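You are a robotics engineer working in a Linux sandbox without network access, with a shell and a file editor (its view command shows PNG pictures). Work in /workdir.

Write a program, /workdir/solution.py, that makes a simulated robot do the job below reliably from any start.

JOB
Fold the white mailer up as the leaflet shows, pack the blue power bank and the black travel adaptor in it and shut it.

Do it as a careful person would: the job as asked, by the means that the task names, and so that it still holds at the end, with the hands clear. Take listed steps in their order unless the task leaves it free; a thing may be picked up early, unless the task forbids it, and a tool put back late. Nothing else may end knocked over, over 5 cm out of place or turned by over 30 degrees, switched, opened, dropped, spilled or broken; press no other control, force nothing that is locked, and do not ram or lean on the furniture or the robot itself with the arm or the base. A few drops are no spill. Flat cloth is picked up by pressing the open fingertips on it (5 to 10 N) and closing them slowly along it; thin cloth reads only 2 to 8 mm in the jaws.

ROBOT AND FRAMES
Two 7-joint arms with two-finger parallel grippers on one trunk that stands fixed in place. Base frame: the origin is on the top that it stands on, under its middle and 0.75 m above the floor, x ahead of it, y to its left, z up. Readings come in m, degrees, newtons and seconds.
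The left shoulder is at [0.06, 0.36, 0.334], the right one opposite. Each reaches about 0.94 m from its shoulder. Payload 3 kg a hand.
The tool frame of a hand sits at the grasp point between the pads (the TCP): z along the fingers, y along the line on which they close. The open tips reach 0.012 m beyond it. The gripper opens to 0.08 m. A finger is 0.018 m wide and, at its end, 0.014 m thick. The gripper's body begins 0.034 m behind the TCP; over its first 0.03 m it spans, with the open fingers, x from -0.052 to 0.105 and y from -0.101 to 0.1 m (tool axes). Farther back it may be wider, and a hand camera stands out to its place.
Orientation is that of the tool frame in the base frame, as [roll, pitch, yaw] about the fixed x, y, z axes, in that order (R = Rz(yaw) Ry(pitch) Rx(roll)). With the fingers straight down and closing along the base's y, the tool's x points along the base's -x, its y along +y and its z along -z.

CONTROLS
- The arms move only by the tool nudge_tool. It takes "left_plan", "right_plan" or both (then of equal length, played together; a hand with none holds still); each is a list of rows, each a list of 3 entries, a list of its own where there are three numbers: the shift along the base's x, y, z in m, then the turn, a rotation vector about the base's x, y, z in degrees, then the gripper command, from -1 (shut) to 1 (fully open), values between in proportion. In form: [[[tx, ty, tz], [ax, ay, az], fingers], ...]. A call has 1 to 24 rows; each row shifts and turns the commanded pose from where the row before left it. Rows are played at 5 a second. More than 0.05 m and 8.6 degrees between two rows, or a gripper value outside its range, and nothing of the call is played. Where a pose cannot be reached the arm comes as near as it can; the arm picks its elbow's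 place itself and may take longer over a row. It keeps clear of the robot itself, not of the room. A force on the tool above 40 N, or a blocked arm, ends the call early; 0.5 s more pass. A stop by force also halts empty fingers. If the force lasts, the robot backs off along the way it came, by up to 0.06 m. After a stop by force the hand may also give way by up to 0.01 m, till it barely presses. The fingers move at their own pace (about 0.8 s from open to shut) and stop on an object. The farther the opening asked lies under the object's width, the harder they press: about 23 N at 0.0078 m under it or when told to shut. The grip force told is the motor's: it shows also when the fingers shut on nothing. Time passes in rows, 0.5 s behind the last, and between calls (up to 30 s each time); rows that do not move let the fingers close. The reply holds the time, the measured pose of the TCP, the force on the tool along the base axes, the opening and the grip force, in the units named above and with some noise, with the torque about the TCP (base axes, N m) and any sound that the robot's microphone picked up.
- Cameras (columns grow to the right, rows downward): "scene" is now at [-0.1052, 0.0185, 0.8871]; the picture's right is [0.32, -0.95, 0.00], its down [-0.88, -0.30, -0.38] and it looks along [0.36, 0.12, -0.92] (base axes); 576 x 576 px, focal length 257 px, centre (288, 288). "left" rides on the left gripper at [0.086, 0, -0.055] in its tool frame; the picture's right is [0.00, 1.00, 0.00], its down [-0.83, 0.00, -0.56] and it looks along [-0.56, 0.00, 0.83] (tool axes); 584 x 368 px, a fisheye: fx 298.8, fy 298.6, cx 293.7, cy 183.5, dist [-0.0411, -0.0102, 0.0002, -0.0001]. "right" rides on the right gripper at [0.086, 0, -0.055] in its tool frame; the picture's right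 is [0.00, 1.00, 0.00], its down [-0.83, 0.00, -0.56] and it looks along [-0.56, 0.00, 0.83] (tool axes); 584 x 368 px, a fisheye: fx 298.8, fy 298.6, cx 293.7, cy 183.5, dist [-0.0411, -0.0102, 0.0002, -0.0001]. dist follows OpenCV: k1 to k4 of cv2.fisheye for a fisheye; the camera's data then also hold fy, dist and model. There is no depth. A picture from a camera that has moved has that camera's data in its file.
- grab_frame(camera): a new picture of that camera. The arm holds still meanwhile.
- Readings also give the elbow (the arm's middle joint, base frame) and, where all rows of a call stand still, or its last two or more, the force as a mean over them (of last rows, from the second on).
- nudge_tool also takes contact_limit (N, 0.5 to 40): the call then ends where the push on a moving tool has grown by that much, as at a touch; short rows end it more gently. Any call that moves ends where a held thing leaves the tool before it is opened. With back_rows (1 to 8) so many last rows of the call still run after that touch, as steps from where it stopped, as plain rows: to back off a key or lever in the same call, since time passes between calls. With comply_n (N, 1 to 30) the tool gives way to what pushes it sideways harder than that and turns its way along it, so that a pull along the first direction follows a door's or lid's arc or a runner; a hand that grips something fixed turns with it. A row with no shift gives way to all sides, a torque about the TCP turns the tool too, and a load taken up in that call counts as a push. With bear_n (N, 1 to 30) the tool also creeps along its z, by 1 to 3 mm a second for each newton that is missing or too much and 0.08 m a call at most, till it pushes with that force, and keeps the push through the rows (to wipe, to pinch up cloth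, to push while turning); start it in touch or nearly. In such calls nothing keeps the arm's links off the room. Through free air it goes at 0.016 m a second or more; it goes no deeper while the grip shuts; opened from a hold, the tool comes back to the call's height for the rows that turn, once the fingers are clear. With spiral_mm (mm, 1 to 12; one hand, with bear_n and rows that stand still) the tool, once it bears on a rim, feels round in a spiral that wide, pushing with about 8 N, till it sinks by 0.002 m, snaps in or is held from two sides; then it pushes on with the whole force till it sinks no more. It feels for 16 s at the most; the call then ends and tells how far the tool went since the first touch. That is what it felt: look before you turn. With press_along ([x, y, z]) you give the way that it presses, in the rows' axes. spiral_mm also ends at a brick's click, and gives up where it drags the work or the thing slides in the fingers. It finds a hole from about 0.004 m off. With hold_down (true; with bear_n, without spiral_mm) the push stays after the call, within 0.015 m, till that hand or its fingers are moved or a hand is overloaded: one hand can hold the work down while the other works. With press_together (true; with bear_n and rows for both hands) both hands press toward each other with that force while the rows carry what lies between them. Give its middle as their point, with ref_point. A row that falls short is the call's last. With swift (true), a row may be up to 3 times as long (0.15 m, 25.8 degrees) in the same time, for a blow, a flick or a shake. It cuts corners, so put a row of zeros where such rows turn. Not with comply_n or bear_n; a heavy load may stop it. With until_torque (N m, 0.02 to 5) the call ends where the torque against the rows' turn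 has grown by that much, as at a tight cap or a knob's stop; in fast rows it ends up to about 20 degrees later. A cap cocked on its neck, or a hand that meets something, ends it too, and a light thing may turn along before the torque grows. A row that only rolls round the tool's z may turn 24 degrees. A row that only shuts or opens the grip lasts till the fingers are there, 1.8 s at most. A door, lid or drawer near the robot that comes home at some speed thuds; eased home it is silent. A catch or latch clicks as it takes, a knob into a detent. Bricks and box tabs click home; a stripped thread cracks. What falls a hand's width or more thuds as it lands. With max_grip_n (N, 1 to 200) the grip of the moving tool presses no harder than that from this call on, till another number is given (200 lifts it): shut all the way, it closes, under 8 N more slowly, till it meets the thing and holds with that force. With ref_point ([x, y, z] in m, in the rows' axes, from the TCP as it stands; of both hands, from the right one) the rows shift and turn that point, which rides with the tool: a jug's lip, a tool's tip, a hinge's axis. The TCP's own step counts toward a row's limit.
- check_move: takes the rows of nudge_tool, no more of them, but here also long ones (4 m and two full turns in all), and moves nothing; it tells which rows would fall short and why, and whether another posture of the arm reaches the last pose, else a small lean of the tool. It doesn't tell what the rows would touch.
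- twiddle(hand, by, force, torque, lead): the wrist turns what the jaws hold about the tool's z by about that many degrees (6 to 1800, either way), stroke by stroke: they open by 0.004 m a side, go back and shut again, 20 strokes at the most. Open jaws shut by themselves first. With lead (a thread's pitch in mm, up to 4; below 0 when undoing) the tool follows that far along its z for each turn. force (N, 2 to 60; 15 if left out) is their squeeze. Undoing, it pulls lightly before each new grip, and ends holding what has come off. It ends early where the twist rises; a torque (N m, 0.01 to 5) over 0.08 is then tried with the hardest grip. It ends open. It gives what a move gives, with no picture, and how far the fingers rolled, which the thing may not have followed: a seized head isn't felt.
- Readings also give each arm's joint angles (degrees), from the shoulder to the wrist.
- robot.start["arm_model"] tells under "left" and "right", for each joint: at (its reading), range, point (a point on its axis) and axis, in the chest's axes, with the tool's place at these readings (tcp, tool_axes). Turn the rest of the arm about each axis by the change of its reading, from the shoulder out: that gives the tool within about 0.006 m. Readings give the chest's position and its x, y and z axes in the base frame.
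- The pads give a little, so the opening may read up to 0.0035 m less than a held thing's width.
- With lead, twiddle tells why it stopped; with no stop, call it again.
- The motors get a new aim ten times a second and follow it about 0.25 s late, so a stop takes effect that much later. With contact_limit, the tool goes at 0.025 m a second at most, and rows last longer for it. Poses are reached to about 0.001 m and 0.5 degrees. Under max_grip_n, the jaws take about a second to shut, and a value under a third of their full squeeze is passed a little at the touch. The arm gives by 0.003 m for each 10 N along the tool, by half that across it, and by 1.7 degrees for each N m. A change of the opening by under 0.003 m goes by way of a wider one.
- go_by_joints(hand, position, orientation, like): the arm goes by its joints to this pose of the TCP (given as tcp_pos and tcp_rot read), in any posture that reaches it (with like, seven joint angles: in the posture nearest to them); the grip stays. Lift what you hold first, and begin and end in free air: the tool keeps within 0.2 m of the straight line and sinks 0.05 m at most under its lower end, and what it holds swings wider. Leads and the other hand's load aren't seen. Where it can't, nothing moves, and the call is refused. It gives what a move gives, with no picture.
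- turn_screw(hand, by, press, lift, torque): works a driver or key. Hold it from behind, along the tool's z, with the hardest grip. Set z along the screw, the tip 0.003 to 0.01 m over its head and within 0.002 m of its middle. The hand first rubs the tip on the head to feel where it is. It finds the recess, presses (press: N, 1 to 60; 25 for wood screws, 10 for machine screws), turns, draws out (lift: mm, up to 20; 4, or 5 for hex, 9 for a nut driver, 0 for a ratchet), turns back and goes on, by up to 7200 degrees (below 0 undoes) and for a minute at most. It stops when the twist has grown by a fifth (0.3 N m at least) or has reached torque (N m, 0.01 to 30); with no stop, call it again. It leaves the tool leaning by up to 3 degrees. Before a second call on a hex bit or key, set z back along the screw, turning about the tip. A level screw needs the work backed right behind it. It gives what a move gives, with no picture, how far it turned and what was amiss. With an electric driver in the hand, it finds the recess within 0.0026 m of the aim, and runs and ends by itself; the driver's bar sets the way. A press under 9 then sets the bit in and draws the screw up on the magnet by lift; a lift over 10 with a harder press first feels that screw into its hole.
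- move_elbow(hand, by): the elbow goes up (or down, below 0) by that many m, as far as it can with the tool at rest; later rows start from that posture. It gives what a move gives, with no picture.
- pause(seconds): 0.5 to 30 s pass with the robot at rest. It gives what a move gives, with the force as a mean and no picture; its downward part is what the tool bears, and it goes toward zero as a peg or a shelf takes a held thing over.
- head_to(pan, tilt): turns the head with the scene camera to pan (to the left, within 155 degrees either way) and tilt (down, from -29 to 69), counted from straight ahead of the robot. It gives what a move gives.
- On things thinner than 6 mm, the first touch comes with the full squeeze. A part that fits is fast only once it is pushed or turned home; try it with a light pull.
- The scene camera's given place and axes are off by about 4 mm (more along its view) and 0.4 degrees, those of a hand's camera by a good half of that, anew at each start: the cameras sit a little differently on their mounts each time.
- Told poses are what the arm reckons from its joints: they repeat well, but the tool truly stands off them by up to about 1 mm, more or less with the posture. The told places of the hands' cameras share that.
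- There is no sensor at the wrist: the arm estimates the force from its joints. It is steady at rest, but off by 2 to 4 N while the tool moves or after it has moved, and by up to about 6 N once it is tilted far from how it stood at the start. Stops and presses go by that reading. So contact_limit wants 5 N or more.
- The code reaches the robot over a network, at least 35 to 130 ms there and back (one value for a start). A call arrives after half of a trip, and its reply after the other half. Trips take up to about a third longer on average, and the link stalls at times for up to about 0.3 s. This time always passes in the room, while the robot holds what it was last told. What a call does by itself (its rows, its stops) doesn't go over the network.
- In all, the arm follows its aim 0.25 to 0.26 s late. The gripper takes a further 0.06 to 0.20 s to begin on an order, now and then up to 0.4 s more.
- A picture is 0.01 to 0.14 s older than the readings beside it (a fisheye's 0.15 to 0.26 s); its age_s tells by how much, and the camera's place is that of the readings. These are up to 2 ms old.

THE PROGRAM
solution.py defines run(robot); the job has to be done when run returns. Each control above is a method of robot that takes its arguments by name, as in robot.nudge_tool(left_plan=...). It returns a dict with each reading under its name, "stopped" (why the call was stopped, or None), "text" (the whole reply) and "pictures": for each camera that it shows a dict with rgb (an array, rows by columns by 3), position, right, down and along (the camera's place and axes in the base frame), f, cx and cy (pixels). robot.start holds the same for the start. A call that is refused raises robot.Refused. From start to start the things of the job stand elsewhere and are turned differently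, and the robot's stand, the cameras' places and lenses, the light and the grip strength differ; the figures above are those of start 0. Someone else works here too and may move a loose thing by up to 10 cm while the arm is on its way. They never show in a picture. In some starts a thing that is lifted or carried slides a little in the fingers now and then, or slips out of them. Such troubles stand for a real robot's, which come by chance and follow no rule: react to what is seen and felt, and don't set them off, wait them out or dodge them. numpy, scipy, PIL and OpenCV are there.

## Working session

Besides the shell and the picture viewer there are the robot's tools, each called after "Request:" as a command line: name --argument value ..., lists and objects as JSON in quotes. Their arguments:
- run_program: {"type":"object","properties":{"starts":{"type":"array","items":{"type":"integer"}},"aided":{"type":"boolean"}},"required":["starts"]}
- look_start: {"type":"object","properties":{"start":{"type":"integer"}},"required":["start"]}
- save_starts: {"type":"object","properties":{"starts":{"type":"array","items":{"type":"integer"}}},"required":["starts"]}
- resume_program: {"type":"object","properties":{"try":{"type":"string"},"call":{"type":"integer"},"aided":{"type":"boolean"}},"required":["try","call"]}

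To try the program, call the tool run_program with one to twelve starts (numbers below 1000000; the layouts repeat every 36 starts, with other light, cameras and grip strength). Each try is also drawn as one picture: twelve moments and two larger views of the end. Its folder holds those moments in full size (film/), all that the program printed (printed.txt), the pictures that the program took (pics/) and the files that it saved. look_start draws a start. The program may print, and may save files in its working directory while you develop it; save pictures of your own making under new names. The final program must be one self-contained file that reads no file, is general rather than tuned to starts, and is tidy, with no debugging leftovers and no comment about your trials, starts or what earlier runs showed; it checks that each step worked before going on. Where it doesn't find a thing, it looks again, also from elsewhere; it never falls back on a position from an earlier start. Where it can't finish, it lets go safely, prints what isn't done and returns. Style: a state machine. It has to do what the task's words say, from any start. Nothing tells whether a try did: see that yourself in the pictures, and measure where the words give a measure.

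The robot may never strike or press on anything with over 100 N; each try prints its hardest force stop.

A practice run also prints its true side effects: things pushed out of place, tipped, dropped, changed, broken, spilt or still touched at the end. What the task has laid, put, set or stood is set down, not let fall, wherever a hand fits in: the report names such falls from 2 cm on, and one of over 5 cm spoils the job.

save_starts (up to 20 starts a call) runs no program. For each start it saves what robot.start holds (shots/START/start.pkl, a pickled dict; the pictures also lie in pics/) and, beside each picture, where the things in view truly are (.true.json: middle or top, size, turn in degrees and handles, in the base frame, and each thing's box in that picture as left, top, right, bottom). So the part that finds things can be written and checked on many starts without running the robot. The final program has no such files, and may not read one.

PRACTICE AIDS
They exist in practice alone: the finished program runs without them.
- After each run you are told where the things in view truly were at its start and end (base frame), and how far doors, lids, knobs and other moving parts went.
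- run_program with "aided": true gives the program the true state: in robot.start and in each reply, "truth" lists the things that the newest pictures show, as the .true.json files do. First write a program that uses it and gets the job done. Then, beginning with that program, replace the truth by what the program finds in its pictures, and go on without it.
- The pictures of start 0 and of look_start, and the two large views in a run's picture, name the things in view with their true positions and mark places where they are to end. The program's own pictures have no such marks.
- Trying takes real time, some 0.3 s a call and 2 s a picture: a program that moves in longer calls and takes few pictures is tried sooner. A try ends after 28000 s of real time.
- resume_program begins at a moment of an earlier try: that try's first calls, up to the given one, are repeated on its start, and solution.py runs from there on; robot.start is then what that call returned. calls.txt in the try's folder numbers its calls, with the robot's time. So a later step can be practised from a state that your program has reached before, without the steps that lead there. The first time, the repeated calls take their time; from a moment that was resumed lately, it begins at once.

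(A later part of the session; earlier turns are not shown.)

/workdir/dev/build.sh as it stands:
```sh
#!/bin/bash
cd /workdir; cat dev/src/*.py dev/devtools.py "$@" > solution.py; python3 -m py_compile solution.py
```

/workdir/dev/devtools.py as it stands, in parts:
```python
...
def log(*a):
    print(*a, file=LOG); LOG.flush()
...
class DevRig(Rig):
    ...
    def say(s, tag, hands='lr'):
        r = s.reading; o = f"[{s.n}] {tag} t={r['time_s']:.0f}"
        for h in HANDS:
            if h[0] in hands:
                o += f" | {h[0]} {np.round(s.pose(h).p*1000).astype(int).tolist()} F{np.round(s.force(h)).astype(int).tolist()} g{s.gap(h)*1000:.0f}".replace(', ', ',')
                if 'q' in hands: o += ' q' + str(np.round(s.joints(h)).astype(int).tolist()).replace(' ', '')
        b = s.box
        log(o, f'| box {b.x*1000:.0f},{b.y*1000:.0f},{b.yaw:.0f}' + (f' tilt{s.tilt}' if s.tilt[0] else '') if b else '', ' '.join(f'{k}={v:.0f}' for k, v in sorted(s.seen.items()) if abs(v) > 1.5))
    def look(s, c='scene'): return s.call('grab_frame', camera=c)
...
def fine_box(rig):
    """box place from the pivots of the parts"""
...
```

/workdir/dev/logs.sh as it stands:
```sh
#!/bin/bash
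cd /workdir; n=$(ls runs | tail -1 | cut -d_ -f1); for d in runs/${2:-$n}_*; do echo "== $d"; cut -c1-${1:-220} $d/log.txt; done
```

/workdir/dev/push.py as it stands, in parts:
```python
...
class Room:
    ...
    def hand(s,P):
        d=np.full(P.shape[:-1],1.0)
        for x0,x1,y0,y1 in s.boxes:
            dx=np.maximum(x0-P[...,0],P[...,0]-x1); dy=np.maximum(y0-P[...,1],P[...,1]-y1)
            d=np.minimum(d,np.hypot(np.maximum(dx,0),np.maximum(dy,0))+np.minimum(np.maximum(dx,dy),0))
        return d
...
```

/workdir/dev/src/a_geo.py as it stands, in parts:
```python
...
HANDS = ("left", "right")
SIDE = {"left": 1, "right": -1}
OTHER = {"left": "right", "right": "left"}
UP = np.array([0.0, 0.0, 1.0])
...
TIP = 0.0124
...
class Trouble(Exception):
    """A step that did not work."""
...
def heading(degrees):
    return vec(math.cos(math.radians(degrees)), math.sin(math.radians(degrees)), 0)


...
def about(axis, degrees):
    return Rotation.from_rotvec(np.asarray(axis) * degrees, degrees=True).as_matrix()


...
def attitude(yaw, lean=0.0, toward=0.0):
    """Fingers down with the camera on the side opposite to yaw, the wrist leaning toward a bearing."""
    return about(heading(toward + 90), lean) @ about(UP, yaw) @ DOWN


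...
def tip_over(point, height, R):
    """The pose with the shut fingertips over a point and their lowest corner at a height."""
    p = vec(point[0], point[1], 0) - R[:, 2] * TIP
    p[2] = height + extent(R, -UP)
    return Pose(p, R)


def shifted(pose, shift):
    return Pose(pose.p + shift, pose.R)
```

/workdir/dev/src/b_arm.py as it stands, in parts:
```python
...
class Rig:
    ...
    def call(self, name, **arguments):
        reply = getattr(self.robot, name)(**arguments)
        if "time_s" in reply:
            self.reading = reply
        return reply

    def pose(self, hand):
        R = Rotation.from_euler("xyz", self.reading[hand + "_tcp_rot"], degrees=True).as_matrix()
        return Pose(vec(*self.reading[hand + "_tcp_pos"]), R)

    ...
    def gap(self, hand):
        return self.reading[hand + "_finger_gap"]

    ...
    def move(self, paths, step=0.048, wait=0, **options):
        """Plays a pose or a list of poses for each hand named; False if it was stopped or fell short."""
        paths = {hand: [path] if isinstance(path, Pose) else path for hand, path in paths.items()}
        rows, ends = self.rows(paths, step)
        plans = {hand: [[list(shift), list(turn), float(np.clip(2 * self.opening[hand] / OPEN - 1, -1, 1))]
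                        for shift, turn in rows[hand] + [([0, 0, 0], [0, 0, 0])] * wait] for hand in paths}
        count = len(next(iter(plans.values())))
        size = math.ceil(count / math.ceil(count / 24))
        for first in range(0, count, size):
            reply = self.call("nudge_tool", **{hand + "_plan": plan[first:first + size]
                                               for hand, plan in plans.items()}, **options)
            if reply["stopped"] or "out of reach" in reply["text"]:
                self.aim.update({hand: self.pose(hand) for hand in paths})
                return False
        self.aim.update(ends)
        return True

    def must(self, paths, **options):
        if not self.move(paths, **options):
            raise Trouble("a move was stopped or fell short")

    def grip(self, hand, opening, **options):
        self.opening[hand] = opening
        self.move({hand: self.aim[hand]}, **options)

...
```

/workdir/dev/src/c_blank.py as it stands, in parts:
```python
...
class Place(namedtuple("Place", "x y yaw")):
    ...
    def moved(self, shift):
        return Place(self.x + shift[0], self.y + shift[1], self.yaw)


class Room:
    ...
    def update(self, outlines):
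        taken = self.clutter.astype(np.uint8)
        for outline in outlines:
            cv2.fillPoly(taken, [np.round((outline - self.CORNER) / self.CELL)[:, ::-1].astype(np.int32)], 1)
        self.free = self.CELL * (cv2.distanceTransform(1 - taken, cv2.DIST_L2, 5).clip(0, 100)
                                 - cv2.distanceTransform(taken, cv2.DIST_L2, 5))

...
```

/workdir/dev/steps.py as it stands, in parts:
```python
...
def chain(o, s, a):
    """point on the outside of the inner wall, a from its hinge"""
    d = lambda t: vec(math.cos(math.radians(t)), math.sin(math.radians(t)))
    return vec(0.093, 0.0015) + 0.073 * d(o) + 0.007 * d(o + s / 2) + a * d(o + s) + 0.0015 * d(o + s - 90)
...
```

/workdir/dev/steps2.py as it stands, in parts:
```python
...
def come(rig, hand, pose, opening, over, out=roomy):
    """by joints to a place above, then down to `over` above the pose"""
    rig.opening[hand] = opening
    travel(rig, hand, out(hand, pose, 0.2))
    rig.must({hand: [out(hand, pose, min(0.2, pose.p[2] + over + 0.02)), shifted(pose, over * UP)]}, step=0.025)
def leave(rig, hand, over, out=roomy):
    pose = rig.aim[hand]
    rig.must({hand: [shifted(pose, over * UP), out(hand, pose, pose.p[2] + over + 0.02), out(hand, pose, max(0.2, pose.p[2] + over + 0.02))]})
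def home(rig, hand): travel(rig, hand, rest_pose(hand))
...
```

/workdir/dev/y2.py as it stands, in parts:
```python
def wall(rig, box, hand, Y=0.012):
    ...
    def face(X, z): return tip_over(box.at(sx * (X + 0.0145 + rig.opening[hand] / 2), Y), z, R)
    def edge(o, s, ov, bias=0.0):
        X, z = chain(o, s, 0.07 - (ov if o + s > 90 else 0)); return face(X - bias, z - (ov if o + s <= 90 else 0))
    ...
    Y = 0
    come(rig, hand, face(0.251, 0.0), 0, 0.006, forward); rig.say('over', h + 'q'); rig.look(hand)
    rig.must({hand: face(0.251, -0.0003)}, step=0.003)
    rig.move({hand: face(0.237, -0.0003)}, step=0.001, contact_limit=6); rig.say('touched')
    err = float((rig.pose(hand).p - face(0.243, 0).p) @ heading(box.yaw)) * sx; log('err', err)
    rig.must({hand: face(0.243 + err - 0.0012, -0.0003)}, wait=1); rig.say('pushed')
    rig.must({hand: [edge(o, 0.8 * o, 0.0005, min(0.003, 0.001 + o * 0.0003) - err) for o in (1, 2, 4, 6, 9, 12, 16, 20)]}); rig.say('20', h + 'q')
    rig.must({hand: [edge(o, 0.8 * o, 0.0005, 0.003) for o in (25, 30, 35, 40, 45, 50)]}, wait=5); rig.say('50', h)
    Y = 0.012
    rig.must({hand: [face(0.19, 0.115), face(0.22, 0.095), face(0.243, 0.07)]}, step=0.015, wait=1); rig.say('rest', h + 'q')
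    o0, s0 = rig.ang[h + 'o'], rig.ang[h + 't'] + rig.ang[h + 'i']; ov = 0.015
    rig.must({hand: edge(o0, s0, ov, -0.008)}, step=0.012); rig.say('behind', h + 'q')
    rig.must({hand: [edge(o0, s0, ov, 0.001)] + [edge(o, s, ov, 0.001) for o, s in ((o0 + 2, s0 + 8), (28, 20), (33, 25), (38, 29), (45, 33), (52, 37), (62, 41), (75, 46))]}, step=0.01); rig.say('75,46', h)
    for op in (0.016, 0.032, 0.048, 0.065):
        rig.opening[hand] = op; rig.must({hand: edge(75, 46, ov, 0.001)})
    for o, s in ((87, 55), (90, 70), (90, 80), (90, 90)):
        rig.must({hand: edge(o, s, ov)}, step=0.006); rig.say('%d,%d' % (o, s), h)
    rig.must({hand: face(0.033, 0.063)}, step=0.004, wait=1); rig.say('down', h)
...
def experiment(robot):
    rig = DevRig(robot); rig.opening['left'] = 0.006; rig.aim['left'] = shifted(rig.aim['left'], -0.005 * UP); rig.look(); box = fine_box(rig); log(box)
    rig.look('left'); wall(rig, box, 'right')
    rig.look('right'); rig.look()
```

```bash
cd /workdir/dev; ./logs.sh 420
```

```text
== runs/045_start9
Place(x=np.float64(0.29774588387480705), y=np.float64(0.07250528879115281), yaw=-88.7778835400451)
0.0008 [ 0.3031 -0.1931  0.0135] [ 2.5 -0.7  0.6]
0.2490 [ 0.3028 -0.1909  0.0134] [ 1.9  0.1 -0.2] [-0.6  3.3 18.8]
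0.2480 [ 0.3031 -0.19    0.0135] [ 1.  -0.9 -0.3] [-0.4  3.4 18.7]
0.2470 [ 0.3032 -0.1889  0.0133] [ 1.5 -0.7 -0.4] [-0.4  3.1 19. ]
0.2460 [ 0.3031 -0.1881  0.0135] [ 0.4 -0.1 -0.1] [-0.3  2.9 18.9]
0.2450 [ 0.303  -0.1871  0.0133] [ 0.5 -0.7  0.5] [-0.5  2.7 18.6]
0.2440 [ 0.3031 -0.1861  0.0134] [-0.1 -0.9  0.4] [-0.6  2.8 18.7]
0.2430 [ 0.3031 -0.1851  0.0135] [ 1.2 -0.5  0.2] [-0.2  2.4 18.3]
0.2420 [ 0.3031 -0.1849  0.0135] [ 2.  -2.9  1.4] [-0.1  2.6 18.3]
0.2410 [ 0.303  -0.1847  0.0135] [ 2.6 -5.7  1.8] [-0.1  2.9 18.3]
-0.0003 [ 0.3033 -0.1931  0.0122] [1.  0.6 0.4]
0.2490 [ 0.3035 -0.1909  0.0123] [1.9 0.  0.8] [-0.9  2.2 19.1]
0.2480 [ 0.3033 -0.1899  0.0123] [ 1.7 -0.6  0.5] [-0.7  2.1 19.1]
0.2470 [ 0.3035 -0.1886  0.0123] [ 1.4 -0.1  0.2] [-0.8  2.4 19.2]
0.2460 [ 0.3034 -0.1879  0.0124] [ 2.3  0.2 -0.2] [-1.   2.1 19. ]
0.2450 [ 0.3033 -0.1868  0.0122] [ 1.4 -0.6 -0.3] [-1.1  1.6 19.2]
0.2440 [ 0.3033 -0.1857  0.0124] [ 0.8  0.2 -0.2] [-0.9  1.6 19.1]
0.2430 [ 0.3035 -0.1848  0.0125] [ 1.4 -1.  -0.1] [-0.7  1.8 18.9]
0.2420 [ 0.3034 -0.1847  0.0125] [ 1.5 -2.9  0. ] [-0.5  1.5 18.8]
0.2410 [ 0.3033 -0.1845  0.0125] [ 2.3 -5.8  0.2] [-0.9  1.6 18.8]
   [27] nudge_tool stopped in row 11 (right hand): the force on the tool changed by as much as was asked; the commanded pose now  
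stopped in row 11 (right hand): the force on the tool changed by as much as was asked; the commanded pose now lies on the row's line, as far along as the tool got [ 0.3038 -0.1847  0.0133] [ 1.5 -1.6 -0.8]
```

```bash
cd /workdir/dev; python3 - <<'EOF'
s=open('y2.py').read()
a=s.index("    Y = 0\n"); b=s.index("    Y = 0.012\n")
s=s[:a]+'''    Y = 0
    come(rig, hand, face(0.251, 0.0), 0, 0.003, forward); rig.say('over', h + 'q')
    rig.move({hand: face(0.251, -0.006)}, step=0.001, contact_limit=5); z0 = rig.pose(hand).p[2] - TIP; log('z0', z0)
    rig.must({hand: face(0.251, z0 + 0.0005)})
    rig.move({hand: face(0.235, z0 + 0.0005)}, step=0.001, contact_limit=5); rig.say('touched')
    err = float((rig.pose(hand).p - face(0.243, 0).p) @ heading(box.yaw)) * sx; log('err', err)
    rig.must({hand: face(0.243 + err - 0.002, z0 + 0.0005)}, wait=1); rig.say('pushed')
    rig.must({hand: [edge(o, 0.8 * o, -z0 - 0.0005 + min(o, 6) * 0.0002, min(0.003, 0.002 + o * 0.0003) - err) for o in (1, 2, 4, 6, 9, 12, 16, 20)]}); rig.say('20', h + 'q')
    if rig.ang[h + 'o'] < 8: raise Trouble('no lift')
    rig.must({hand: [edge(o, 0.8 * o, 0.0005, 0.003) for o in (25, 30, 35, 40, 45, 50)]}, wait=5); rig.say('50', h)
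'''+s[b:]
s=s.replace('''    rig.look('right'); rig.look()
''','''    rig.look('right'); rig.look()
    leave(rig, 'left', 0.04); rig.say('left off'); home(rig, 'left'); rig.look(); rig.say('look', '')
''')
open('y2.py','w').write(s)
EOF
./build.sh dev/steps.py dev/steps2.py dev/y2.py
```

```text
(no output)
```

Request:
resume_program --try "042_start9" --call 230 --aided true

```text
start 9: the program ran to its end; ended at 452 s after 9 calls; force stops 0; side effects: post box left front ear is still touched; post box left back ear is still touched; picture: runs/046_start9/film.png
truly, at the start (base frame, m): white mailer middle [0.078, 0.155, 0.002], turned -91.0 degrees; blue power bank middle [0.261, 0.551, 0.011], turned 72.0 degrees; white mailer inside top [0.082, 0.155, 0.003], turned -91.0 degrees; black travel adaptor middle [0.256, -0.165, 0.013], turned 87.0 degrees; yellow long-sleeved t-shirt middle [0.565, 0.044, 0.024], its own corners (two of the hem, then the upper outer ends) [[0.627, 0.084, 0.009], [0.631, 0.043, 0.006], [0.601, -0.035, 0.008], [0.488, 0.052, 0.006]], the middle of its top edge [0.589, -0.039, 0.006], 18% lying open; red t-shirt middle [0.552, 0.34, 0.023], its own corners (two of the hem, then the upper outer ends) [[0.636, 0.308, 0.007], [0.553, 0.295, 0.026], [0.521, 0.387, 0.006], [0.629, 0.224, 0.006]], the middle of its top edge [0.461, 0.346, 0.008], 25% lying open; laundry tray middle [0.56, 0.19, 0.02], turned -90.0 degrees; white mailer tuck flap middle [0.365, 0.149, 0.002], turned to -0.0 degrees (shut 90.0, open 0.0); mailer leaflet middle [0.591, 0.748, 0.133], turned -91.0 degrees; white mailer left lid wing middle [0.275, 0.26, 0.002], turned to 0.0 degrees (shut 90.0, open 0.0); white mailer right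 lid wing middle [0.27, 0.041, 0.002], turned to 0.0 degrees (shut 90.0, open 0.0); white mailer lid middle [0.272, 0.151, 0.002], turned to -0.0 degrees (shut 90.0, open 0.0); white mailer left back ear middle [0.177, 0.271, 0.002], turned to 0.0 degrees (shut 90.0, open 0.0); white mailer left inner wall middle [0.082, 0.364, 0.002], turned to 0.0 degrees (shut 90.0, open 0.0); white mailer right back ear middle [0.171, 0.035, 0.002], turned to 0.0 degrees (shut 90.0, open 0.0)
truly, at the end (base frame, m): white mailer middle [0.298, 0.078, 0.002], turned -89.0 degrees; blue power bank middle [0.261, 0.551, 0.011], turned 72.0 degrees; white mailer inside top [0.302, 0.078, 0.003], turned -89.0 degrees; white mailer left back ear middle [0.332, 0.169, 0.038], turned to 89.4 degrees (shut 90.0, open 0.0); white mailer left front ear middle [0.259, 0.167, 0.039], turned to 89.5 degrees (shut 90.0, open 0.0); white mailer right inner wall middle [0.302, -0.131, 0.002], turned to 0.1 degrees (shut 90.0, open 0.0); white mailer left outer wall middle [0.295, 0.208, 0.002], turned to 0.4 degrees (shut 90.0, open 0.0); white mailer right wall top middle [0.301, -0.092, 0.002], turned to -0.1 degrees (shut 90.0, open 0.0); white mailer left wall top middle [0.294, 0.248, 0.002], turned to 0.8 degrees (shut 90.0, open 0.0); white mailer back wall middle [0.361, 0.079, 0.038], turned to 86.5 degrees (shut 90.0, open 0.0); white mailer front wall middle [0.233, 0.077, 0.038], turned to 85.3 degrees (shut 90.0, open 0.0); white mailer left lid wing middle [0.419, 0.168, 0.106], turned to 77.6 degrees (shut 90.0, open 0.0); white mailer right outer wall middle [0.3, -0.052, 0.002], turned to 0.0 degrees (shut 90.0, open 0.0); white mailer left inner wall middle [0.293, 0.287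, 0.003], turned to -0.0 degrees (shut 90.0, open 0.0); white mailer lid middle [0.423, 0.08, 0.08], turned to -81.5 degrees (shut 90.0, open 0.0); white mailer right front ear middle [0.263, -0.015, 0.039], turned to 86.0 degrees (shut 90.0, open 0.0)
truly, parts that move: white mailer tuck flap turns from 90 (shut) to 0 (open) degrees: -0 at the start, -0 to 92 on the way, 92 at the end; white mailer left lid wing turns from 90 (shut) to 0 (open) degrees: 0 at the start, 0 to 77.6 on the way, 77.6 at the end; white mailer right lid wing turns from 90 (shut) to 0 (open) degrees: 0 at the start, 0 to 78.5 on the way, 78.5 at the end; white mailer lid turns from 90 (shut) to 0 (open) degrees: -0 at the start, -81.5 to -0 on the way, -81.5 at the end; white mailer left back ear turns from 90 (shut) to 0 (open) degrees: 0 at the start, 0 to 89.4 on the way, 89.4 at the end; white mailer left inner wall turns from 90 (shut) to 0 (open) degrees: 0 at the start, 0 to 0 on the way, -0 at the end; white mailer right back ear turns from 90 (shut) to 0 (open) degrees: 0 at the start, 0 to 88 on the way, 88 at the end; white mailer left front ear turns from 90 (shut) to 0 (open) degrees: 85.9 at the start, 85.9 to 89.5 on the way, 89.5 at the end
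```

```bash
cd /workdir/dev; ./logs.sh 220
```

```text
== runs/046_start9
Place(x=np.float64(0.29774588387480705), y=np.float64(0.07250528879115281), yaw=-88.7778835400451)
[4] over t=443 | r [303,-194,16] F[2,-1,0] g0 q[36,16,-1,170,-2,-7,35] | box 298,72,-89 B=88 F=87 L=-81 lbe=86 lfe=86 lw=78 rfe=86
   [5] nudge_tool stopped in row 6 (right hand): the force on the tool changed by as much as was asked; the commanded pose now l 
z0 0.0
   [7] nudge_tool stopped in row 14 (right hand): the force on the tool changed by as much as was asked; the commanded pose now  
[7] touched t=449 | l [297,164,77] F[1,1,1] g6 | r [302,-182,12] F[0,0,0] g0 | box 298,75,-89 B=87 F=86 L=-81 lbe=88 lfe=89 lw=78 rfe=86
err -0.0029533402059112143
[8] pushed t=450 | l [297,164,77] F[0,1,3] g6 | r [304,-180,13] F[0,-1,0] g0 | box 298,77,-89 B=86 F=85 L=-81 lbe=89 lfe=89 lw=78 rfe=86
[9] 20 t=452 | r [304,-162,82] F[2,-1,0] g0 q[37,-1,2,171,1,10,37] | box 298,78,-89 B=86 F=85 L=-82 lbe=89 lfe=90 lw=78 rfe=86
Traceback (most recent call last):
  File "solution.py", line 747, in run
    try: experiment(robot)
         ~~~~~~~~~~^^^^^^^
  File "solution.py", line 957, in experiment
    rig.look('left'); wall(rig, box, 'right')
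                      ~~~~^^^^^^^^^^^^^^^^^^^
  File "solution.py", line 932, in wall
    if rig.ang[h + 'o'] < 8: raise Trouble('no lift')
                             ^^^^^^^^^^^^^^^^^^^^^^^^
<run_path>.Trouble: no lift
```

```bash
cd /workdir/dev; python3 - <<'EOF'
s=open('src/b_arm.py').read()
s=s.replace('''            if reply["stopped"] or "out of reach" in reply["text"]:
                self.aim.update({hand: self.pose(hand) for hand in paths})
                return False
''','''            if reply["stopped"] or "out of reach" in reply["text"]:
                self.aim.update({hand: self.pose(hand) for hand in (HANDS if reply["stopped"] else paths)})
                return False
''')
s=s.replace('''    def grip(self, hand, opening, **options):''','''    def feel(self, hand, pose, step=0.001, limit=5):
        """Moves a hand toward a pose till it touches; the other hand then takes up its press again."""
        other, press = OTHER[hand], self.aim[OTHER[hand]]
        touched = not self.move({hand: pose}, step=step, contact_limit=limit)
        if np.linalg.norm(self.aim[other].p - press.p) > 0.001:
            self.must({other: press}, step=0.003)
        return touched

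    def grip(self, hand, opening, **options):''')
open('src/b_arm.py','w').write(s)
s=open('y2.py').read()
s=s.replace("rig.move({hand: face(0.251, -0.006)}, step=0.001, contact_limit=5)","rig.feel(hand, face(0.251, -0.006))")
s=s.replace("rig.move({hand: face(0.235, z0 + 0.0005)}, step=0.001, contact_limit=5)","rig.feel(hand, face(0.235, z0 + 0.0005))")
open('y2.py','w').write(s)
EOF
./build.sh dev/steps.py dev/steps2.py dev/y2.py
```

```text
(no output)
```

Request:
resume_program --try "042_start9" --call 230 --aided true

```text
start 9: the program ran to its end; ended at 498 s after 43 calls; force stops 0; side effects: post box right side is still touched; post box right inner is still touched; picture: runs/047_start9/film.png
truly, at the start (base frame, m): white mailer middle [0.078, 0.155, 0.002], turned -91.0 degrees; blue power bank middle [0.261, 0.551, 0.011], turned 72.0 degrees; white mailer inside top [0.082, 0.155, 0.003], turned -91.0 degrees; black travel adaptor middle [0.256, -0.165, 0.013], turned 87.0 degrees; yellow long-sleeved t-shirt middle [0.565, 0.044, 0.024], its own corners (two of the hem, then the upper outer ends) [[0.627, 0.084, 0.009], [0.631, 0.043, 0.006], [0.601, -0.035, 0.008], [0.488, 0.052, 0.006]], the middle of its top edge [0.589, -0.039, 0.006], 18% lying open; red t-shirt middle [0.552, 0.34, 0.023], its own corners (two of the hem, then the upper outer ends) [[0.636, 0.308, 0.007], [0.553, 0.295, 0.026], [0.521, 0.387, 0.006], [0.629, 0.224, 0.006]], the middle of its top edge [0.461, 0.346, 0.008], 25% lying open; laundry tray middle [0.56, 0.19, 0.02], turned -90.0 degrees; white mailer tuck flap middle [0.365, 0.149, 0.002], turned to -0.0 degrees (shut 90.0, open 0.0); mailer leaflet middle [0.591, 0.748, 0.133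], turned -91.0 degrees; white mailer left lid wing middle [0.275, 0.26, 0.002], turned to 0.0 degrees (shut 90.0, open 0.0); white mailer right lid wing middle [0.27, 0.041, 0.002], turned to 0.0 degrees (shut 90.0, open 0.0); white mailer lid middle [0.272, 0.151, 0.002], turned to -0.0 degrees (shut 90.0, open 0.0); white mailer left back ear middle [0.177, 0.271, 0.002], turned to 0.0 degrees (shut 90.0, open 0.0); white mailer left inner wall middle [0.082, 0.364, 0.002], turned to 0.0 degrees (shut 90.0, open 0.0); white mailer right back ear middle [0.171, 0.035, 0.002], turned to 0.0 degrees (shut 90.0, open 0.0)
truly, at the end (base frame, m): white mailer middle [0.299, 0.065, 0.002], turned -88.0 degrees; blue power bank middle [0.261, 0.551, 0.011], turned 72.0 degrees; white mailer inside top [0.303, 0.065, 0.003], turned -88.0 degrees; white mailer right inner wall middle [0.301, -0.005, 0.045], turned to 72.6 degrees (shut 90.0, open 0.0); white mailer right outer wall middle [0.302, -0.029, 0.038], turned to 88.5 degrees (shut 90.0, open 0.0); white mailer right wall top middle [0.302, -0.027, 0.075], turned to 78.2 degrees (shut 90.0, open 0.0); white mailer right back ear middle [0.34, -0.024, 0.04], turned to 89.3 degrees (shut 90.0, open 0.0); white mailer right front ear middle [0.264, -0.027, 0.04], turned to 89.3 degrees (shut 90.0, open 0.0); white mailer back wall middle [0.365, 0.067, 0.038], turned to 83.3 degrees (shut 90.0, open 0.0); white mailer front wall middle [0.233, 0.063, 0.037], turned to 83.3 degrees (shut 90.0, open 0.0); white mailer lid middle [0.429, 0.069, 0.076], turned to -81.5 degrees (shut 90.0, open 0.0); white mailer left back ear middle [0.334, 0.16, 0.04], turned to 82.0 degrees (shut 90.0, open 0.0); white mailer left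 front ear middle [0.258, 0.157, 0.04], turned to 82.9 degrees (shut 90.0, open 0.0); white mailer tuck flap middle [0.486, 0.071, 0.111], turned to 92.0 degrees (shut 90.0, open 0.0); white mailer left lid wing middle [0.425, 0.157, 0.103], turned to 77.6 degrees (shut 90.0, open 0.0); white mailer left outer wall middle [0.295, 0.195, 0.002], turned to 0.0 degrees (shut 90.0, open 0.0)
truly, parts that move: white mailer tuck flap turns from 90 (shut) to 0 (open) degrees: -0 at the start, -0 to 92 on the way, 92 at the end; white mailer left lid wing turns from 90 (shut) to 0 (open) degrees: 0 at the start, 0 to 77.6 on the way, 77.6 at the end; white mailer right lid wing turns from 90 (shut) to 0 (open) degrees: 0 at the start, 0 to 78.5 on the way, 78.5 at the end; white mailer lid turns from 90 (shut) to 0 (open) degrees: -0 at the start, -81.5 to -0 on the way, -81.5 at the end; white mailer left back ear turns from 90 (shut) to 0 (open) degrees: 0 at the start, 0 to 86.7 on the way, 82 at the end; white mailer left inner wall turns from 90 (shut) to 0 (open) degrees: 0 at the start, 0 to 0 on the way, -0 at the end; white mailer right back ear turns from 90 (shut) to 0 (open) degrees: 0 at the start, 0 to 90 on the way, 89.3 at the end; white mailer left front ear turns from 90 (shut) to 0 (open) degrees: 85.9 at the start, 82.9 to 87 on the way, 82.9 at the end
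```

```bash
cd /workdir/dev; ./logs.sh 220
```

```text
== runs/047_start9
Place(x=np.float64(0.29774588387480705), y=np.float64(0.07250528879115281), yaw=-88.7778835400451)
[4] over t=443 | r [303,-194,16] F[2,-1,0] g0 q[36,16,-1,170,-2,-7,35] | box 298,72,-89 B=88 F=87 L=-81 lbe=86 lfe=86 lw=78 rfe=86
   [5] nudge_tool stopped in row 6 (right hand): the force on the tool changed by as much as was asked; the commanded pose now l 
z0 0.0
   [8] nudge_tool stopped in row 11 (right hand): the force on the tool changed by as much as was asked; the commanded pose now  
[9] touched t=450 | l [298,164,74] F[-1,0,22] g4 | r [303,-185,12] F[1,-1,1] g0 | box 298,72,-89 B=88 F=88 L=-81 lbe=87 lfe=86 lw=78 rfe=86
err 0.00026726021314763465
[10] pushed t=451 | l [298,164,74] F[-1,1,22] g4 | r [303,-184,13] F[2,-6,0] g0 | box 298,72,-89 B=88 F=88 L=-81 lbe=86 lfe=86 lw=78 rfe=86
[11] 20 t=453 | r [302,-165,82] F[1,-3,0] g0 q[36,-2,3,171,1,11,37] | box 298,73,-89 B=88 F=88 L=-81 lbe=86 lfe=86 lw=78 rfe=86 ri=12 ro=16 rt=13
[12] 50 t=456 | r [301,-83,146] F[2,-1,0] g0 | box 298,73,-89 B=88 F=88 lbe=86 lfe=86 lw=78 rbe=88 rfe=86 ro=11 rt=4
[13] rest t=459 | r [316,-184,83] F[2,0,0] g0 q[33,-2,1,171,1,11,32] | box 298,73,-89 B=88 F=88 L=-81 lbe=86 lfe=86 lw=78 rbe=88 ro=11 rt=4
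[14] behind t=460 | r [316,-190,29] F[2,0,0] g0 q[33,13,0,169,-1,-2,33] | box 298,73,-89 B=88 F=88 L=-81 lbe=86 lfe=86 lw=78 rbe=88 ro=11 rt=4
[16] 75,46 t=467 | r [312,-25,140] F[3,-1,0] g0 | box 298,73,-89 B=88 F=88 lbe=86 lfe=86 lw=78 rbe=89 rfe=89 ri=6 ro=86 rt=14 rw=78
[21] 87,55 t=474 | r [312,-26,128] F[2,-3,0] g64 | box 299,73,-89 tilt(1, 0.003) B=88 F=88 lbe=87 lfe=87 lw=78 rbe=90 rfe=90 ri=13 ro=90 rt=35 rw=78
[22] 90,70 t=475 | r [312,-12,113] F[2,-2,1] g65 | box 299,73,-89 B=88 F=88 lbe=87 lfe=87 lw=78 rbe=90 rfe=90 ri=12 ro=90 rt=56 rw=78
[23] 90,80 t=476 | r [312,-9,104] F[1,-1,2] g65 | box 299,73,-89 B=88 F=88 lbe=86 lfe=86 lw=78 rbe=90 rfe=90 ri=11 ro=90 rt=65 rw=78
[24] 90,90 t=477 | r [312,-8,94] F[1,0,2] g65 | box 299,73,-89 B=88 F=88 lbe=86 lfe=86 lw=78 rbe=90 rfe=90 ri=11 ro=90 rt=75 rw=78
[25] down t=479 | r [312,-7,76] F[1,0,2] g65 | box 299,73,-89 B=88 F=88 lbe=86 lfe=86 lw=78 rbe=90 rfe=90 ri=10 ro=90 rt=96 rw=78
[28] outer in t=482 | r [312,1,76] F[1,-1,2] g48 | box 299,73,-89 B=88 F=88 lbe=86 lfe=86 lw=78 rbe=90 rfe=90 ri=8 ro=90 rt=97 rw=78
[29] deep t=483 | l [298,164,73] F[-1,1,21] g4 | r [312,1,64] F[1,0,5] g48 | box 299,73,-89 B=88 F=88 lbe=86 lfe=86 lw=78 rbe=90 rfe=90 ri=21 ro=90 rt=100 rw=78
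[30] deep t=485 | l [298,164,73] F[-1,1,21] g4 | r [312,1,51] F[2,1,3] g48 | box 299,73,-89 B=88 F=88 lbe=86 lfe=86 lw=78 rbe=90 rfe=90 ri=33 ro=90 rt=100 rw=78
[31] op 0.040 t=486 | r [312,-2,52] F[2,2,2] g40 | box 299,73,-89 B=88 F=88 lbe=86 lfe=86 lw=78 rbe=90 rfe=90 ri=39 ro=90 rt=100 rw=78
[32] op 0.032 t=487 | r [312,-6,51] F[1,2,1] g32 | box 299,72,-89 B=88 F=88 lbe=86 lfe=86 lw=78 rbe=90 rfe=90 ri=48 ro=90 rt=100 rw=78
[33] op 0.024 t=488 | r [312,-10,51] F[2,1,0] g24 | box 299,72,-89 B=88 F=88 lbe=86 lfe=86 lw=78 rbe=90 rfe=90 ri=58 ro=90 rt=100 rw=78
[34] op 0.016 t=489 | r [312,-13,52] F[1,4,2] g19 | box 299,72,-89 B=89 F=88 lbe=85 lfe=85 lw=78 rbe=90 rfe=90 ri=70 ro=89 rt=94 rw=78
[35] shut t=492 | r [313,-16,52] F[0,6,4] g15 | box 299,72,-88 B=89 F=88 lbe=85 lfe=85 lw=78 rbe=90 rfe=90 ri=89 ro=89 rt=80 rw=78
[38] opened t=495 | r [312,-16,52] F[0,1,2] g30 | box 299,71,-88 B=89 F=88 lbe=85 lfe=85 lw=78 rbe=89 rfe=89 ri=81 ro=89 rt=78 rw=78
[41] left off t=496 | l [314,151,197] F[1,2,1] g6 | r [313,-16,52] F[2,0,0] g30 | box 299,65,-88 B=84 F=84 L=-82 T=92 lbe=82 lfe=83 lw=78 rbe=89 rfe=89 ri=73 ro=88 rt=78
[43] look t=498 | box 299,65,-88 B=83 F=83 L=-82 T=92 lbe=82 lfe=83 lw=78 rbe=89 rfe=89 ri=73 ro=88 rt=78
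```

```bash
cd /workdir; ls runs/047_start9/pics; grep -n "" runs/047_start9/calls.txt | tail -16 | tr '\n' ';'; python3 - <<'EOF'
import cv2,glob,numpy as np
f=sorted(glob.glob('/workdir/runs/047_start9/pics/*right.png'))
ims=[cv2.resize(cv2.imread(x)[40:368,130:480],None,fx=2,fy=2,interpolation=cv2.INTER_CUBIC) for x in f[:2]]
cv2.imwrite('/workdir/tmp/a.png',cv2.convertScaleAbs(np.hstack(ims),alpha=1.5))
EOF
```

```text
281_scene.json
281_scene.png
282_scene.json
282_scene.png
283_left.json
283_left.png
319_right.json
319_right.png
322_right.json
322_right.png
323_scene.json
323_scene.png
326_scene.json
326_scene.png
258:258 481.8 s nudge_tool;259:259 483.4 s nudge_tool;260:260 484.8 s nudge_tool;261:261 485.9 s nudge_tool;262:262 487.1 s nudge_tool;263:263 488.3 s nudge_tool;264:264 489.4 s nudge_tool;265:265 491.5 s nudge_tool;266:266 491.6 s grab_frame;267:267 493.0 s nudge_tool;268:268 494.6 s pause;269:269 494.6 s grab_frame;270:270 494.7 s grab_frame;271:271 496.1 s nudge_tool;272:272 497.9 s go_by_joints;273:273 498.0 s grab_frame;
```

View /workdir/tmp/a.png

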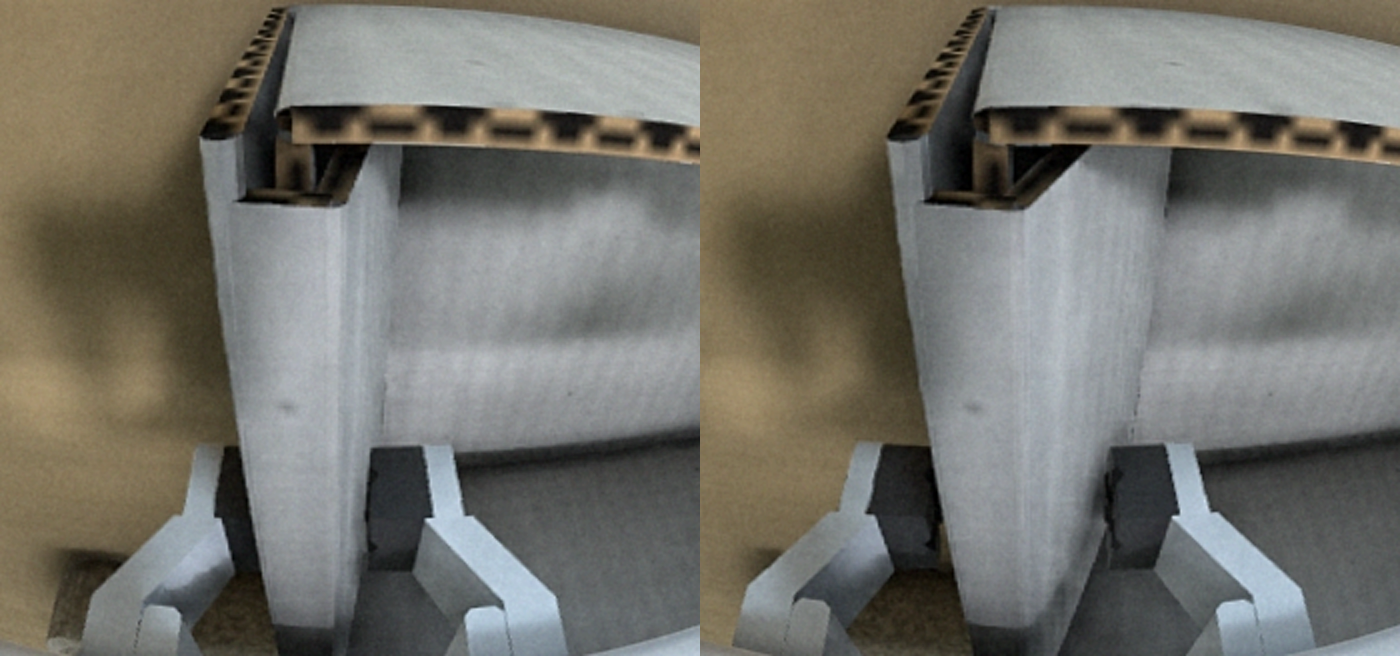

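```bash
cd /workdir/dev; cat > y2.py <<'EOF'
def wall(rig, box, hand, Y2=0.012):
    sx = -SIDE[hand]; R = attitude(box.yaw + 90); h = hand[0]; Y = 0
    def face(X, z): return tip_over(box.at(sx * (X + 0.0145 + rig.opening[hand] / 2), Y), z, R)
    def edge(o, s, ov, bias=0.0):
        X, z = chain(o, s, 0.07 - (ov if o + s > 90 else 0)); return face(X - bias, z - (ov if o + s <= 90 else 0))
    rig.opening[hand] = 0
    come(rig, hand, face(0.251, 0.0), 0, 0.003, forward); rig.say('over', h + 'q')
    rig.feel(hand, face(0.251, -0.006)); z0 = rig.pose(hand).p[2] - TIP; log('z0', z0)
    rig.must({hand: face(0.251, z0 + 0.0005)})
    rig.feel(hand, face(0.235, z0 + 0.0005)); rig.say('touched')
    err = float((rig.pose(hand).p - face(0.243, 0).p) @ heading(box.yaw)) * sx; log('err', err)
    box = box.moved(err * sx * heading(box.yaw))
    rig.must({hand: face(0.241, z0 + 0.0005)}, wait=1); rig.say('pushed')
    rig.must({hand: [edge(o, s, -z0 - 0.0005 + min(o, 6) * 0.0002, 0.002) for o, s in ((1, 1), (2, 2), (3.5, 4), (5, 7), (7, 11), (10, 16), (13, 21), (16, 25), (20, 29), (25, 34), (30, 38))]}); rig.say('30', h + 'q')
    if rig.ang[h + 'o'] < 8: raise Trouble('no lift')
    Y = Y2
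    rig.must({hand: [face(0.215, 0.095), face(0.235, 0.07), face(0.250, 0.05), face(0.250, 0.013)]}, step=0.015); rig.say('behind', h + 'q')
    ov = 0.017
    rig.must({hand: [face(0.238, 0.013)] + [edge(o, s, ov, 0.001) for o, s in ((12, 14), (16, 20), (22, 24), (30, 27), (38, 29), (45, 33), (52, 37), (62, 41), (75, 46))]}, step=0.012); rig.say('75,46', h)
    for op in (0.016, 0.032, 0.048, 0.065):
        rig.opening[hand] = op; rig.must({hand: edge(75, 46, ov, 0.001)})
    rig.must({hand: [edge(o, s, 0.015) for o, s in ((87, 55), (90, 70), (90, 80), (90, 90))] + [face(0.033, 0.063)]}, step=0.008); rig.say('down', h)
    for op in (0.056, 0.048):
        rig.opening[hand] = op; rig.must({hand: face(0.033, 0.063)})
    rig.must({hand: face(0.033, 0.034)}, step=0.005); rig.say('deep')
    for op in (0.04, 0.032, 0.024):
        rig.opening[hand] = op; rig.must({hand: face(0.0955 - op - 0.0145, 0.034)}); rig.say('op %.3f' % op, h)
    return box
def experiment(robot):
    rig = DevRig(robot); rig.opening['left'] = 0.006; rig.aim['left'] = shifted(rig.aim['left'], -0.005 * UP); rig.look(); box = fine_box(rig); log(box)
    rig.look('left'); box = wall(rig, box, 'right'); hand = 'right'; R = attitude(box.yaw + 90)
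    def at(X, z, roll=0): return tip_over(box.at(X, 0.012), z, about(heading(box.yaw + 90), roll) @ R)
    def st(tag):
        rig.say(tag + ' grip%.0f' % rig.reading['right_grip_force'], 'r'); return rig.gap(hand) < 0.0115
    def attempt():
        rig.opening[hand] = 0; rig.must({hand: at(0.088, 0.034)}, wait=4, max_grip_n=200)
        if st('A'): return
        rig.opening[hand] = 0.022; rig.must({hand: at(0.0845, 0.032)}, wait=2); st('B open')
        rig.opening[hand] = 0; rig.must({hand: at(0.088, 0.032)}, wait=4)
        if st('B'): return
        rig.must({hand: at(0.088, 0.036)}, step=0.001, wait=2)
        if st('C up'): return
        rig.must({hand: at(0.088, 0.030)}, step=0.001, wait=2)
        if st('C down'): return
        rig.must({hand: at(0.092, 0.032)}, step=0.001, wait=2)
        if st('D out'): return
        rig.must({hand: at(0.088, 0.033, 6)}, step=0.001, wait=2)
        if st('E roll'): return
        rig.must({hand: at(0.088, 0.033, -6)}, step=0.001, wait=2)
        if st('E roll back'): return
    attempt()
    rig.look(hand); rig.grip(hand, 0.03); rig.call('pause', seconds=1); st('opened'); rig.look(hand)
EOF
./build.sh dev/steps.py dev/steps2.py dev/y2.py
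```

```text
(no output)
```

Request:
resume_program --try "042_start9" --call 230 --aided true

```text
start 9: the program ran to its end; ended at 454 s after 11 calls; force stops 0; side effects: post box left front ear is still touched; post box left back ear is still touched; picture: runs/048_start9/film.png
truly, at the start (base frame, m): white mailer middle [0.078, 0.155, 0.002], turned -91.0 degrees; blue power bank middle [0.261, 0.551, 0.011], turned 72.0 degrees; white mailer inside top [0.082, 0.155, 0.003], turned -91.0 degrees; black travel adaptor middle [0.256, -0.165, 0.013], turned 87.0 degrees; yellow long-sleeved t-shirt middle [0.565, 0.044, 0.024], its own corners (two of the hem, then the upper outer ends) [[0.627, 0.084, 0.009], [0.631, 0.043, 0.006], [0.601, -0.035, 0.008], [0.488, 0.052, 0.006]], the middle of its top edge [0.589, -0.039, 0.006], 18% lying open; red t-shirt middle [0.552, 0.34, 0.023], its own corners (two of the hem, then the upper outer ends) [[0.636, 0.308, 0.007], [0.553, 0.295, 0.026], [0.521, 0.387, 0.006], [0.629, 0.224, 0.006]], the middle of its top edge [0.461, 0.346, 0.008], 25% lying open; laundry tray middle [0.56, 0.19, 0.02], turned -90.0 degrees; white mailer tuck flap middle [0.365, 0.149, 0.002], turned to -0.0 degrees (shut 90.0, open 0.0); mailer leaflet middle [0.591, 0.748, 0.133], turned -91.0 degrees; white mailer left lid wing middle [0.275, 0.26, 0.002], turned to 0.0 degrees (shut 90.0, open 0.0); white mailer right lid wing middle [0.27, 0.041, 0.002], turned to 0.0 degrees (shut 90.0, open 0.0); white mailer lid middle [0.272, 0.151, 0.002], turned to -0.0 degrees (shut 90.0, open 0.0); white mailer left back ear middle [0.177, 0.271, 0.002], turned to 0.0 degrees (shut 90.0, open 0.0); white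 mailer left inner wall middle [0.082, 0.364, 0.002], turned to 0.0 degrees (shut 90.0, open 0.0); white mailer right back ear middle [0.171, 0.035, 0.002], turned to 0.0 degrees (shut 90.0, open 0.0)
truly, at the end (base frame, m): white mailer middle [0.298, 0.073, 0.002], turned -89.0 degrees; blue power bank middle [0.261, 0.551, 0.011], turned 72.0 degrees; white mailer inside top [0.302, 0.073, 0.003], turned -89.0 degrees; white mailer left back ear middle [0.331, 0.164, 0.038], turned to 87.7 degrees (shut 90.0, open 0.0); white mailer left front ear middle [0.261, 0.163, 0.038], turned to 87.3 degrees (shut 90.0, open 0.0); white mailer left outer wall middle [0.295, 0.203, 0.002], turned to 0.2 degrees (shut 90.0, open 0.0); white mailer left wall top middle [0.295, 0.242, 0.002], turned to 0.8 degrees (shut 90.0, open 0.0); white mailer right inner wall middle [0.302, -0.136, 0.01], turned to -1.6 degrees (shut 90.0, open 0.0); white mailer back wall middle [0.361, 0.074, 0.038], turned to 88.0 degrees (shut 90.0, open 0.0); white mailer front wall middle [0.235, 0.071, 0.038], turned to 87.7 degrees (shut 90.0, open 0.0); white mailer right wall top middle [0.301, -0.097, 0.006], turned to 3.1 degrees (shut 90.0, open 0.0); white mailer left lid wing middle [0.417, 0.163, 0.108], turned to 77.5 degrees (shut 90.0, open 0.0); white mailer right outer wall middle [0.3, -0.057, 0.004], turned to 3.5 degrees (shut 90.0, open 0.0); white mailer left inner wall middle [0.294, 0.282, 0.002], turned to -0.0 degrees (shut 90.0, open 0.0); white mailer right front ear middle [0.264, -0.02, 0.038], turned to 86.0 degrees (shut 90.0, open 0.0); white mailer right back ear middle [0.335, -0.018, 0.038], turned to 88.0 degrees (shut 90.0, open 0.0)
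truly, parts that move: white mailer tuck flap turns from 90 (shut) to 0 (open) degrees: -0 at the start, -0 to 92 on the way, 92 at the end; white mailer left lid wing turns from 90 (shut) to 0 (open) degrees: 0 at the start, 0 to 77.5 on the way, 77.5 at the end; white mailer right lid wing turns from 90 (shut) to 0 (open) degrees: 0 at the start, 0 to 78.5 on the way, 78.5 at the end; white mailer lid turns from 90 (shut) to 0 (open) degrees: -0 at the start, -81.3 to -0 on the way, -81.3 at the end; white mailer left back ear turns from 90 (shut) to 0 (open) degrees: 0 at the start, 0 to 87.7 on the way, 87.7 at the end; white mailer left inner wall turns from 90 (shut) to 0 (open) degrees: 0 at the start, 0 to 0 on the way, -0 at the end; white mailer right back ear turns from 90 (shut) to 0 (open) degrees: 0 at the start, 0 to 88 on the way, 88 at the end; white mailer left front ear turns from 90 (shut) to 0 (open) degrees: 85.9 at the start, 85.9 to 87.3 on the way, 87.3 at the end
```

```bash
cd /workdir/dev; ./logs.sh 220 | sed 's/lbe=.. lfe=.. lw=.. //'
```

```text
== runs/048_start9
Place(x=np.float64(0.29774588387480705), y=np.float64(0.07250528879115281), yaw=-88.7778835400451)
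[4] over t=443 | r [304,-194,16] F[2,0,0] g0 q[36,16,-1,170,-2,-6,35] | box 298,72,-89 B=88 F=87 L=-81 rfe=86
   [5] nudge_tool stopped in row 6 (right hand): the force on the tool changed by as much as was asked; the commanded pose now l 
z0 0.0
   [8] nudge_tool stopped in row 10 (right hand): the force on the tool changed by as much as was asked; the commanded pose now  
[9] touched t=450 | l [298,164,74] F[-1,2,21] g4 | r [303,-185,13] F[1,-1,0] g0 | box 298,72,-89 B=88 F=88 L=-81 rfe=86
err 0.0002587288776670834
[10] pushed t=451 | l [298,164,74] F[0,2,21] g4 | r [303,-185,13] F[2,-6,0] g0 | box 298,72,-89 B=88 F=88 L=-81 rfe=86
[11] 30 t=454 | r [302,-128,119] F[0,0,0] g0 q[39,-8,6,168,2,21,40] | box 298,73,-89 B=88 F=88 rbe=88 rfe=86 ri=-2 ro=4 rt=3
Traceback (most recent call last):
  File "solution.py", line 755, in run
    try: experiment(robot)
         ~~~~~~~~~~^^^^^^^
  File "solution.py", line 956, in experiment
    rig.look('left'); box = wall(rig, box, 'right'); hand = 'right'; R = attitude(box.yaw + 90)
                            ~~~~^^^^^^^^^^^^^^^^^^^
  File "solution.py", line 940, in wall
    if rig.ang[h + 'o'] < 8: raise Trouble('no lift')
                             ^^^^^^^^^^^^^^^^^^^^^^^^
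<run_path>.Trouble: no lift
```

```bash
cd /workdir/dev; python3 - <<'EOF'
s=open('y2.py').read()
a=s.index("    rig.must({hand: face(0.241, z0 + 0.0005)}, wait=1)"); b=s.index("    for op in (0.016, 0.032")
s=s[:a]+'''    rig.must({hand: [face(0.2445, z0 + 0.0005), face(0.2445, z0 - 0.0006), face(0.241, z0 - 0.0006)]}); rig.say('pushed')
    rig.must({hand: [edge(o, s, 0.0006 - z0, 0.002) for o, s in ((1, 1), (2, 2), (3.5, 4), (5, 7), (7, 10), (10, 14), (13, 19), (16, 23), (19, 26))]}); rig.say('19', h + 'q')
    if rig.ang[h + 'o'] < 8: raise Trouble('no lift')
    rig.must({hand: [face(0.238, 0.06), face(0.250, 0.04), face(0.250, z0 + 0.001)]}, step=0.015); rig.say('behind', h + 'q')
    ov = 0.011
    rig.must({hand: [face(0.2405, z0 + 0.001)] + [edge(o, s, ov, 0.002) for o, s in ((6, 6), (8, 11), (11, 16), (15, 21), (20, 25), (26, 28), (33, 31))]}, step=0.012); rig.say('33', h)
    Y = Y2
    rig.must({hand: [edge(o, s, ov, 0.001) for o, s, ov in ((39, 33, 0.012), (45, 35, 0.014), (52, 38, 0.016), (62, 42, 0.017), (75, 46, 0.017))]}, step=0.012); rig.say('75,46', h)
    ov = 0.017
    if rig.ang[h + 'o'] < 50: raise Trouble('no lift')
'''+s[b:]
open('y2.py','w').write(s)
EOF
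./build.sh dev/steps.py dev/steps2.py dev/y2.py
```

```text
(no output)
```

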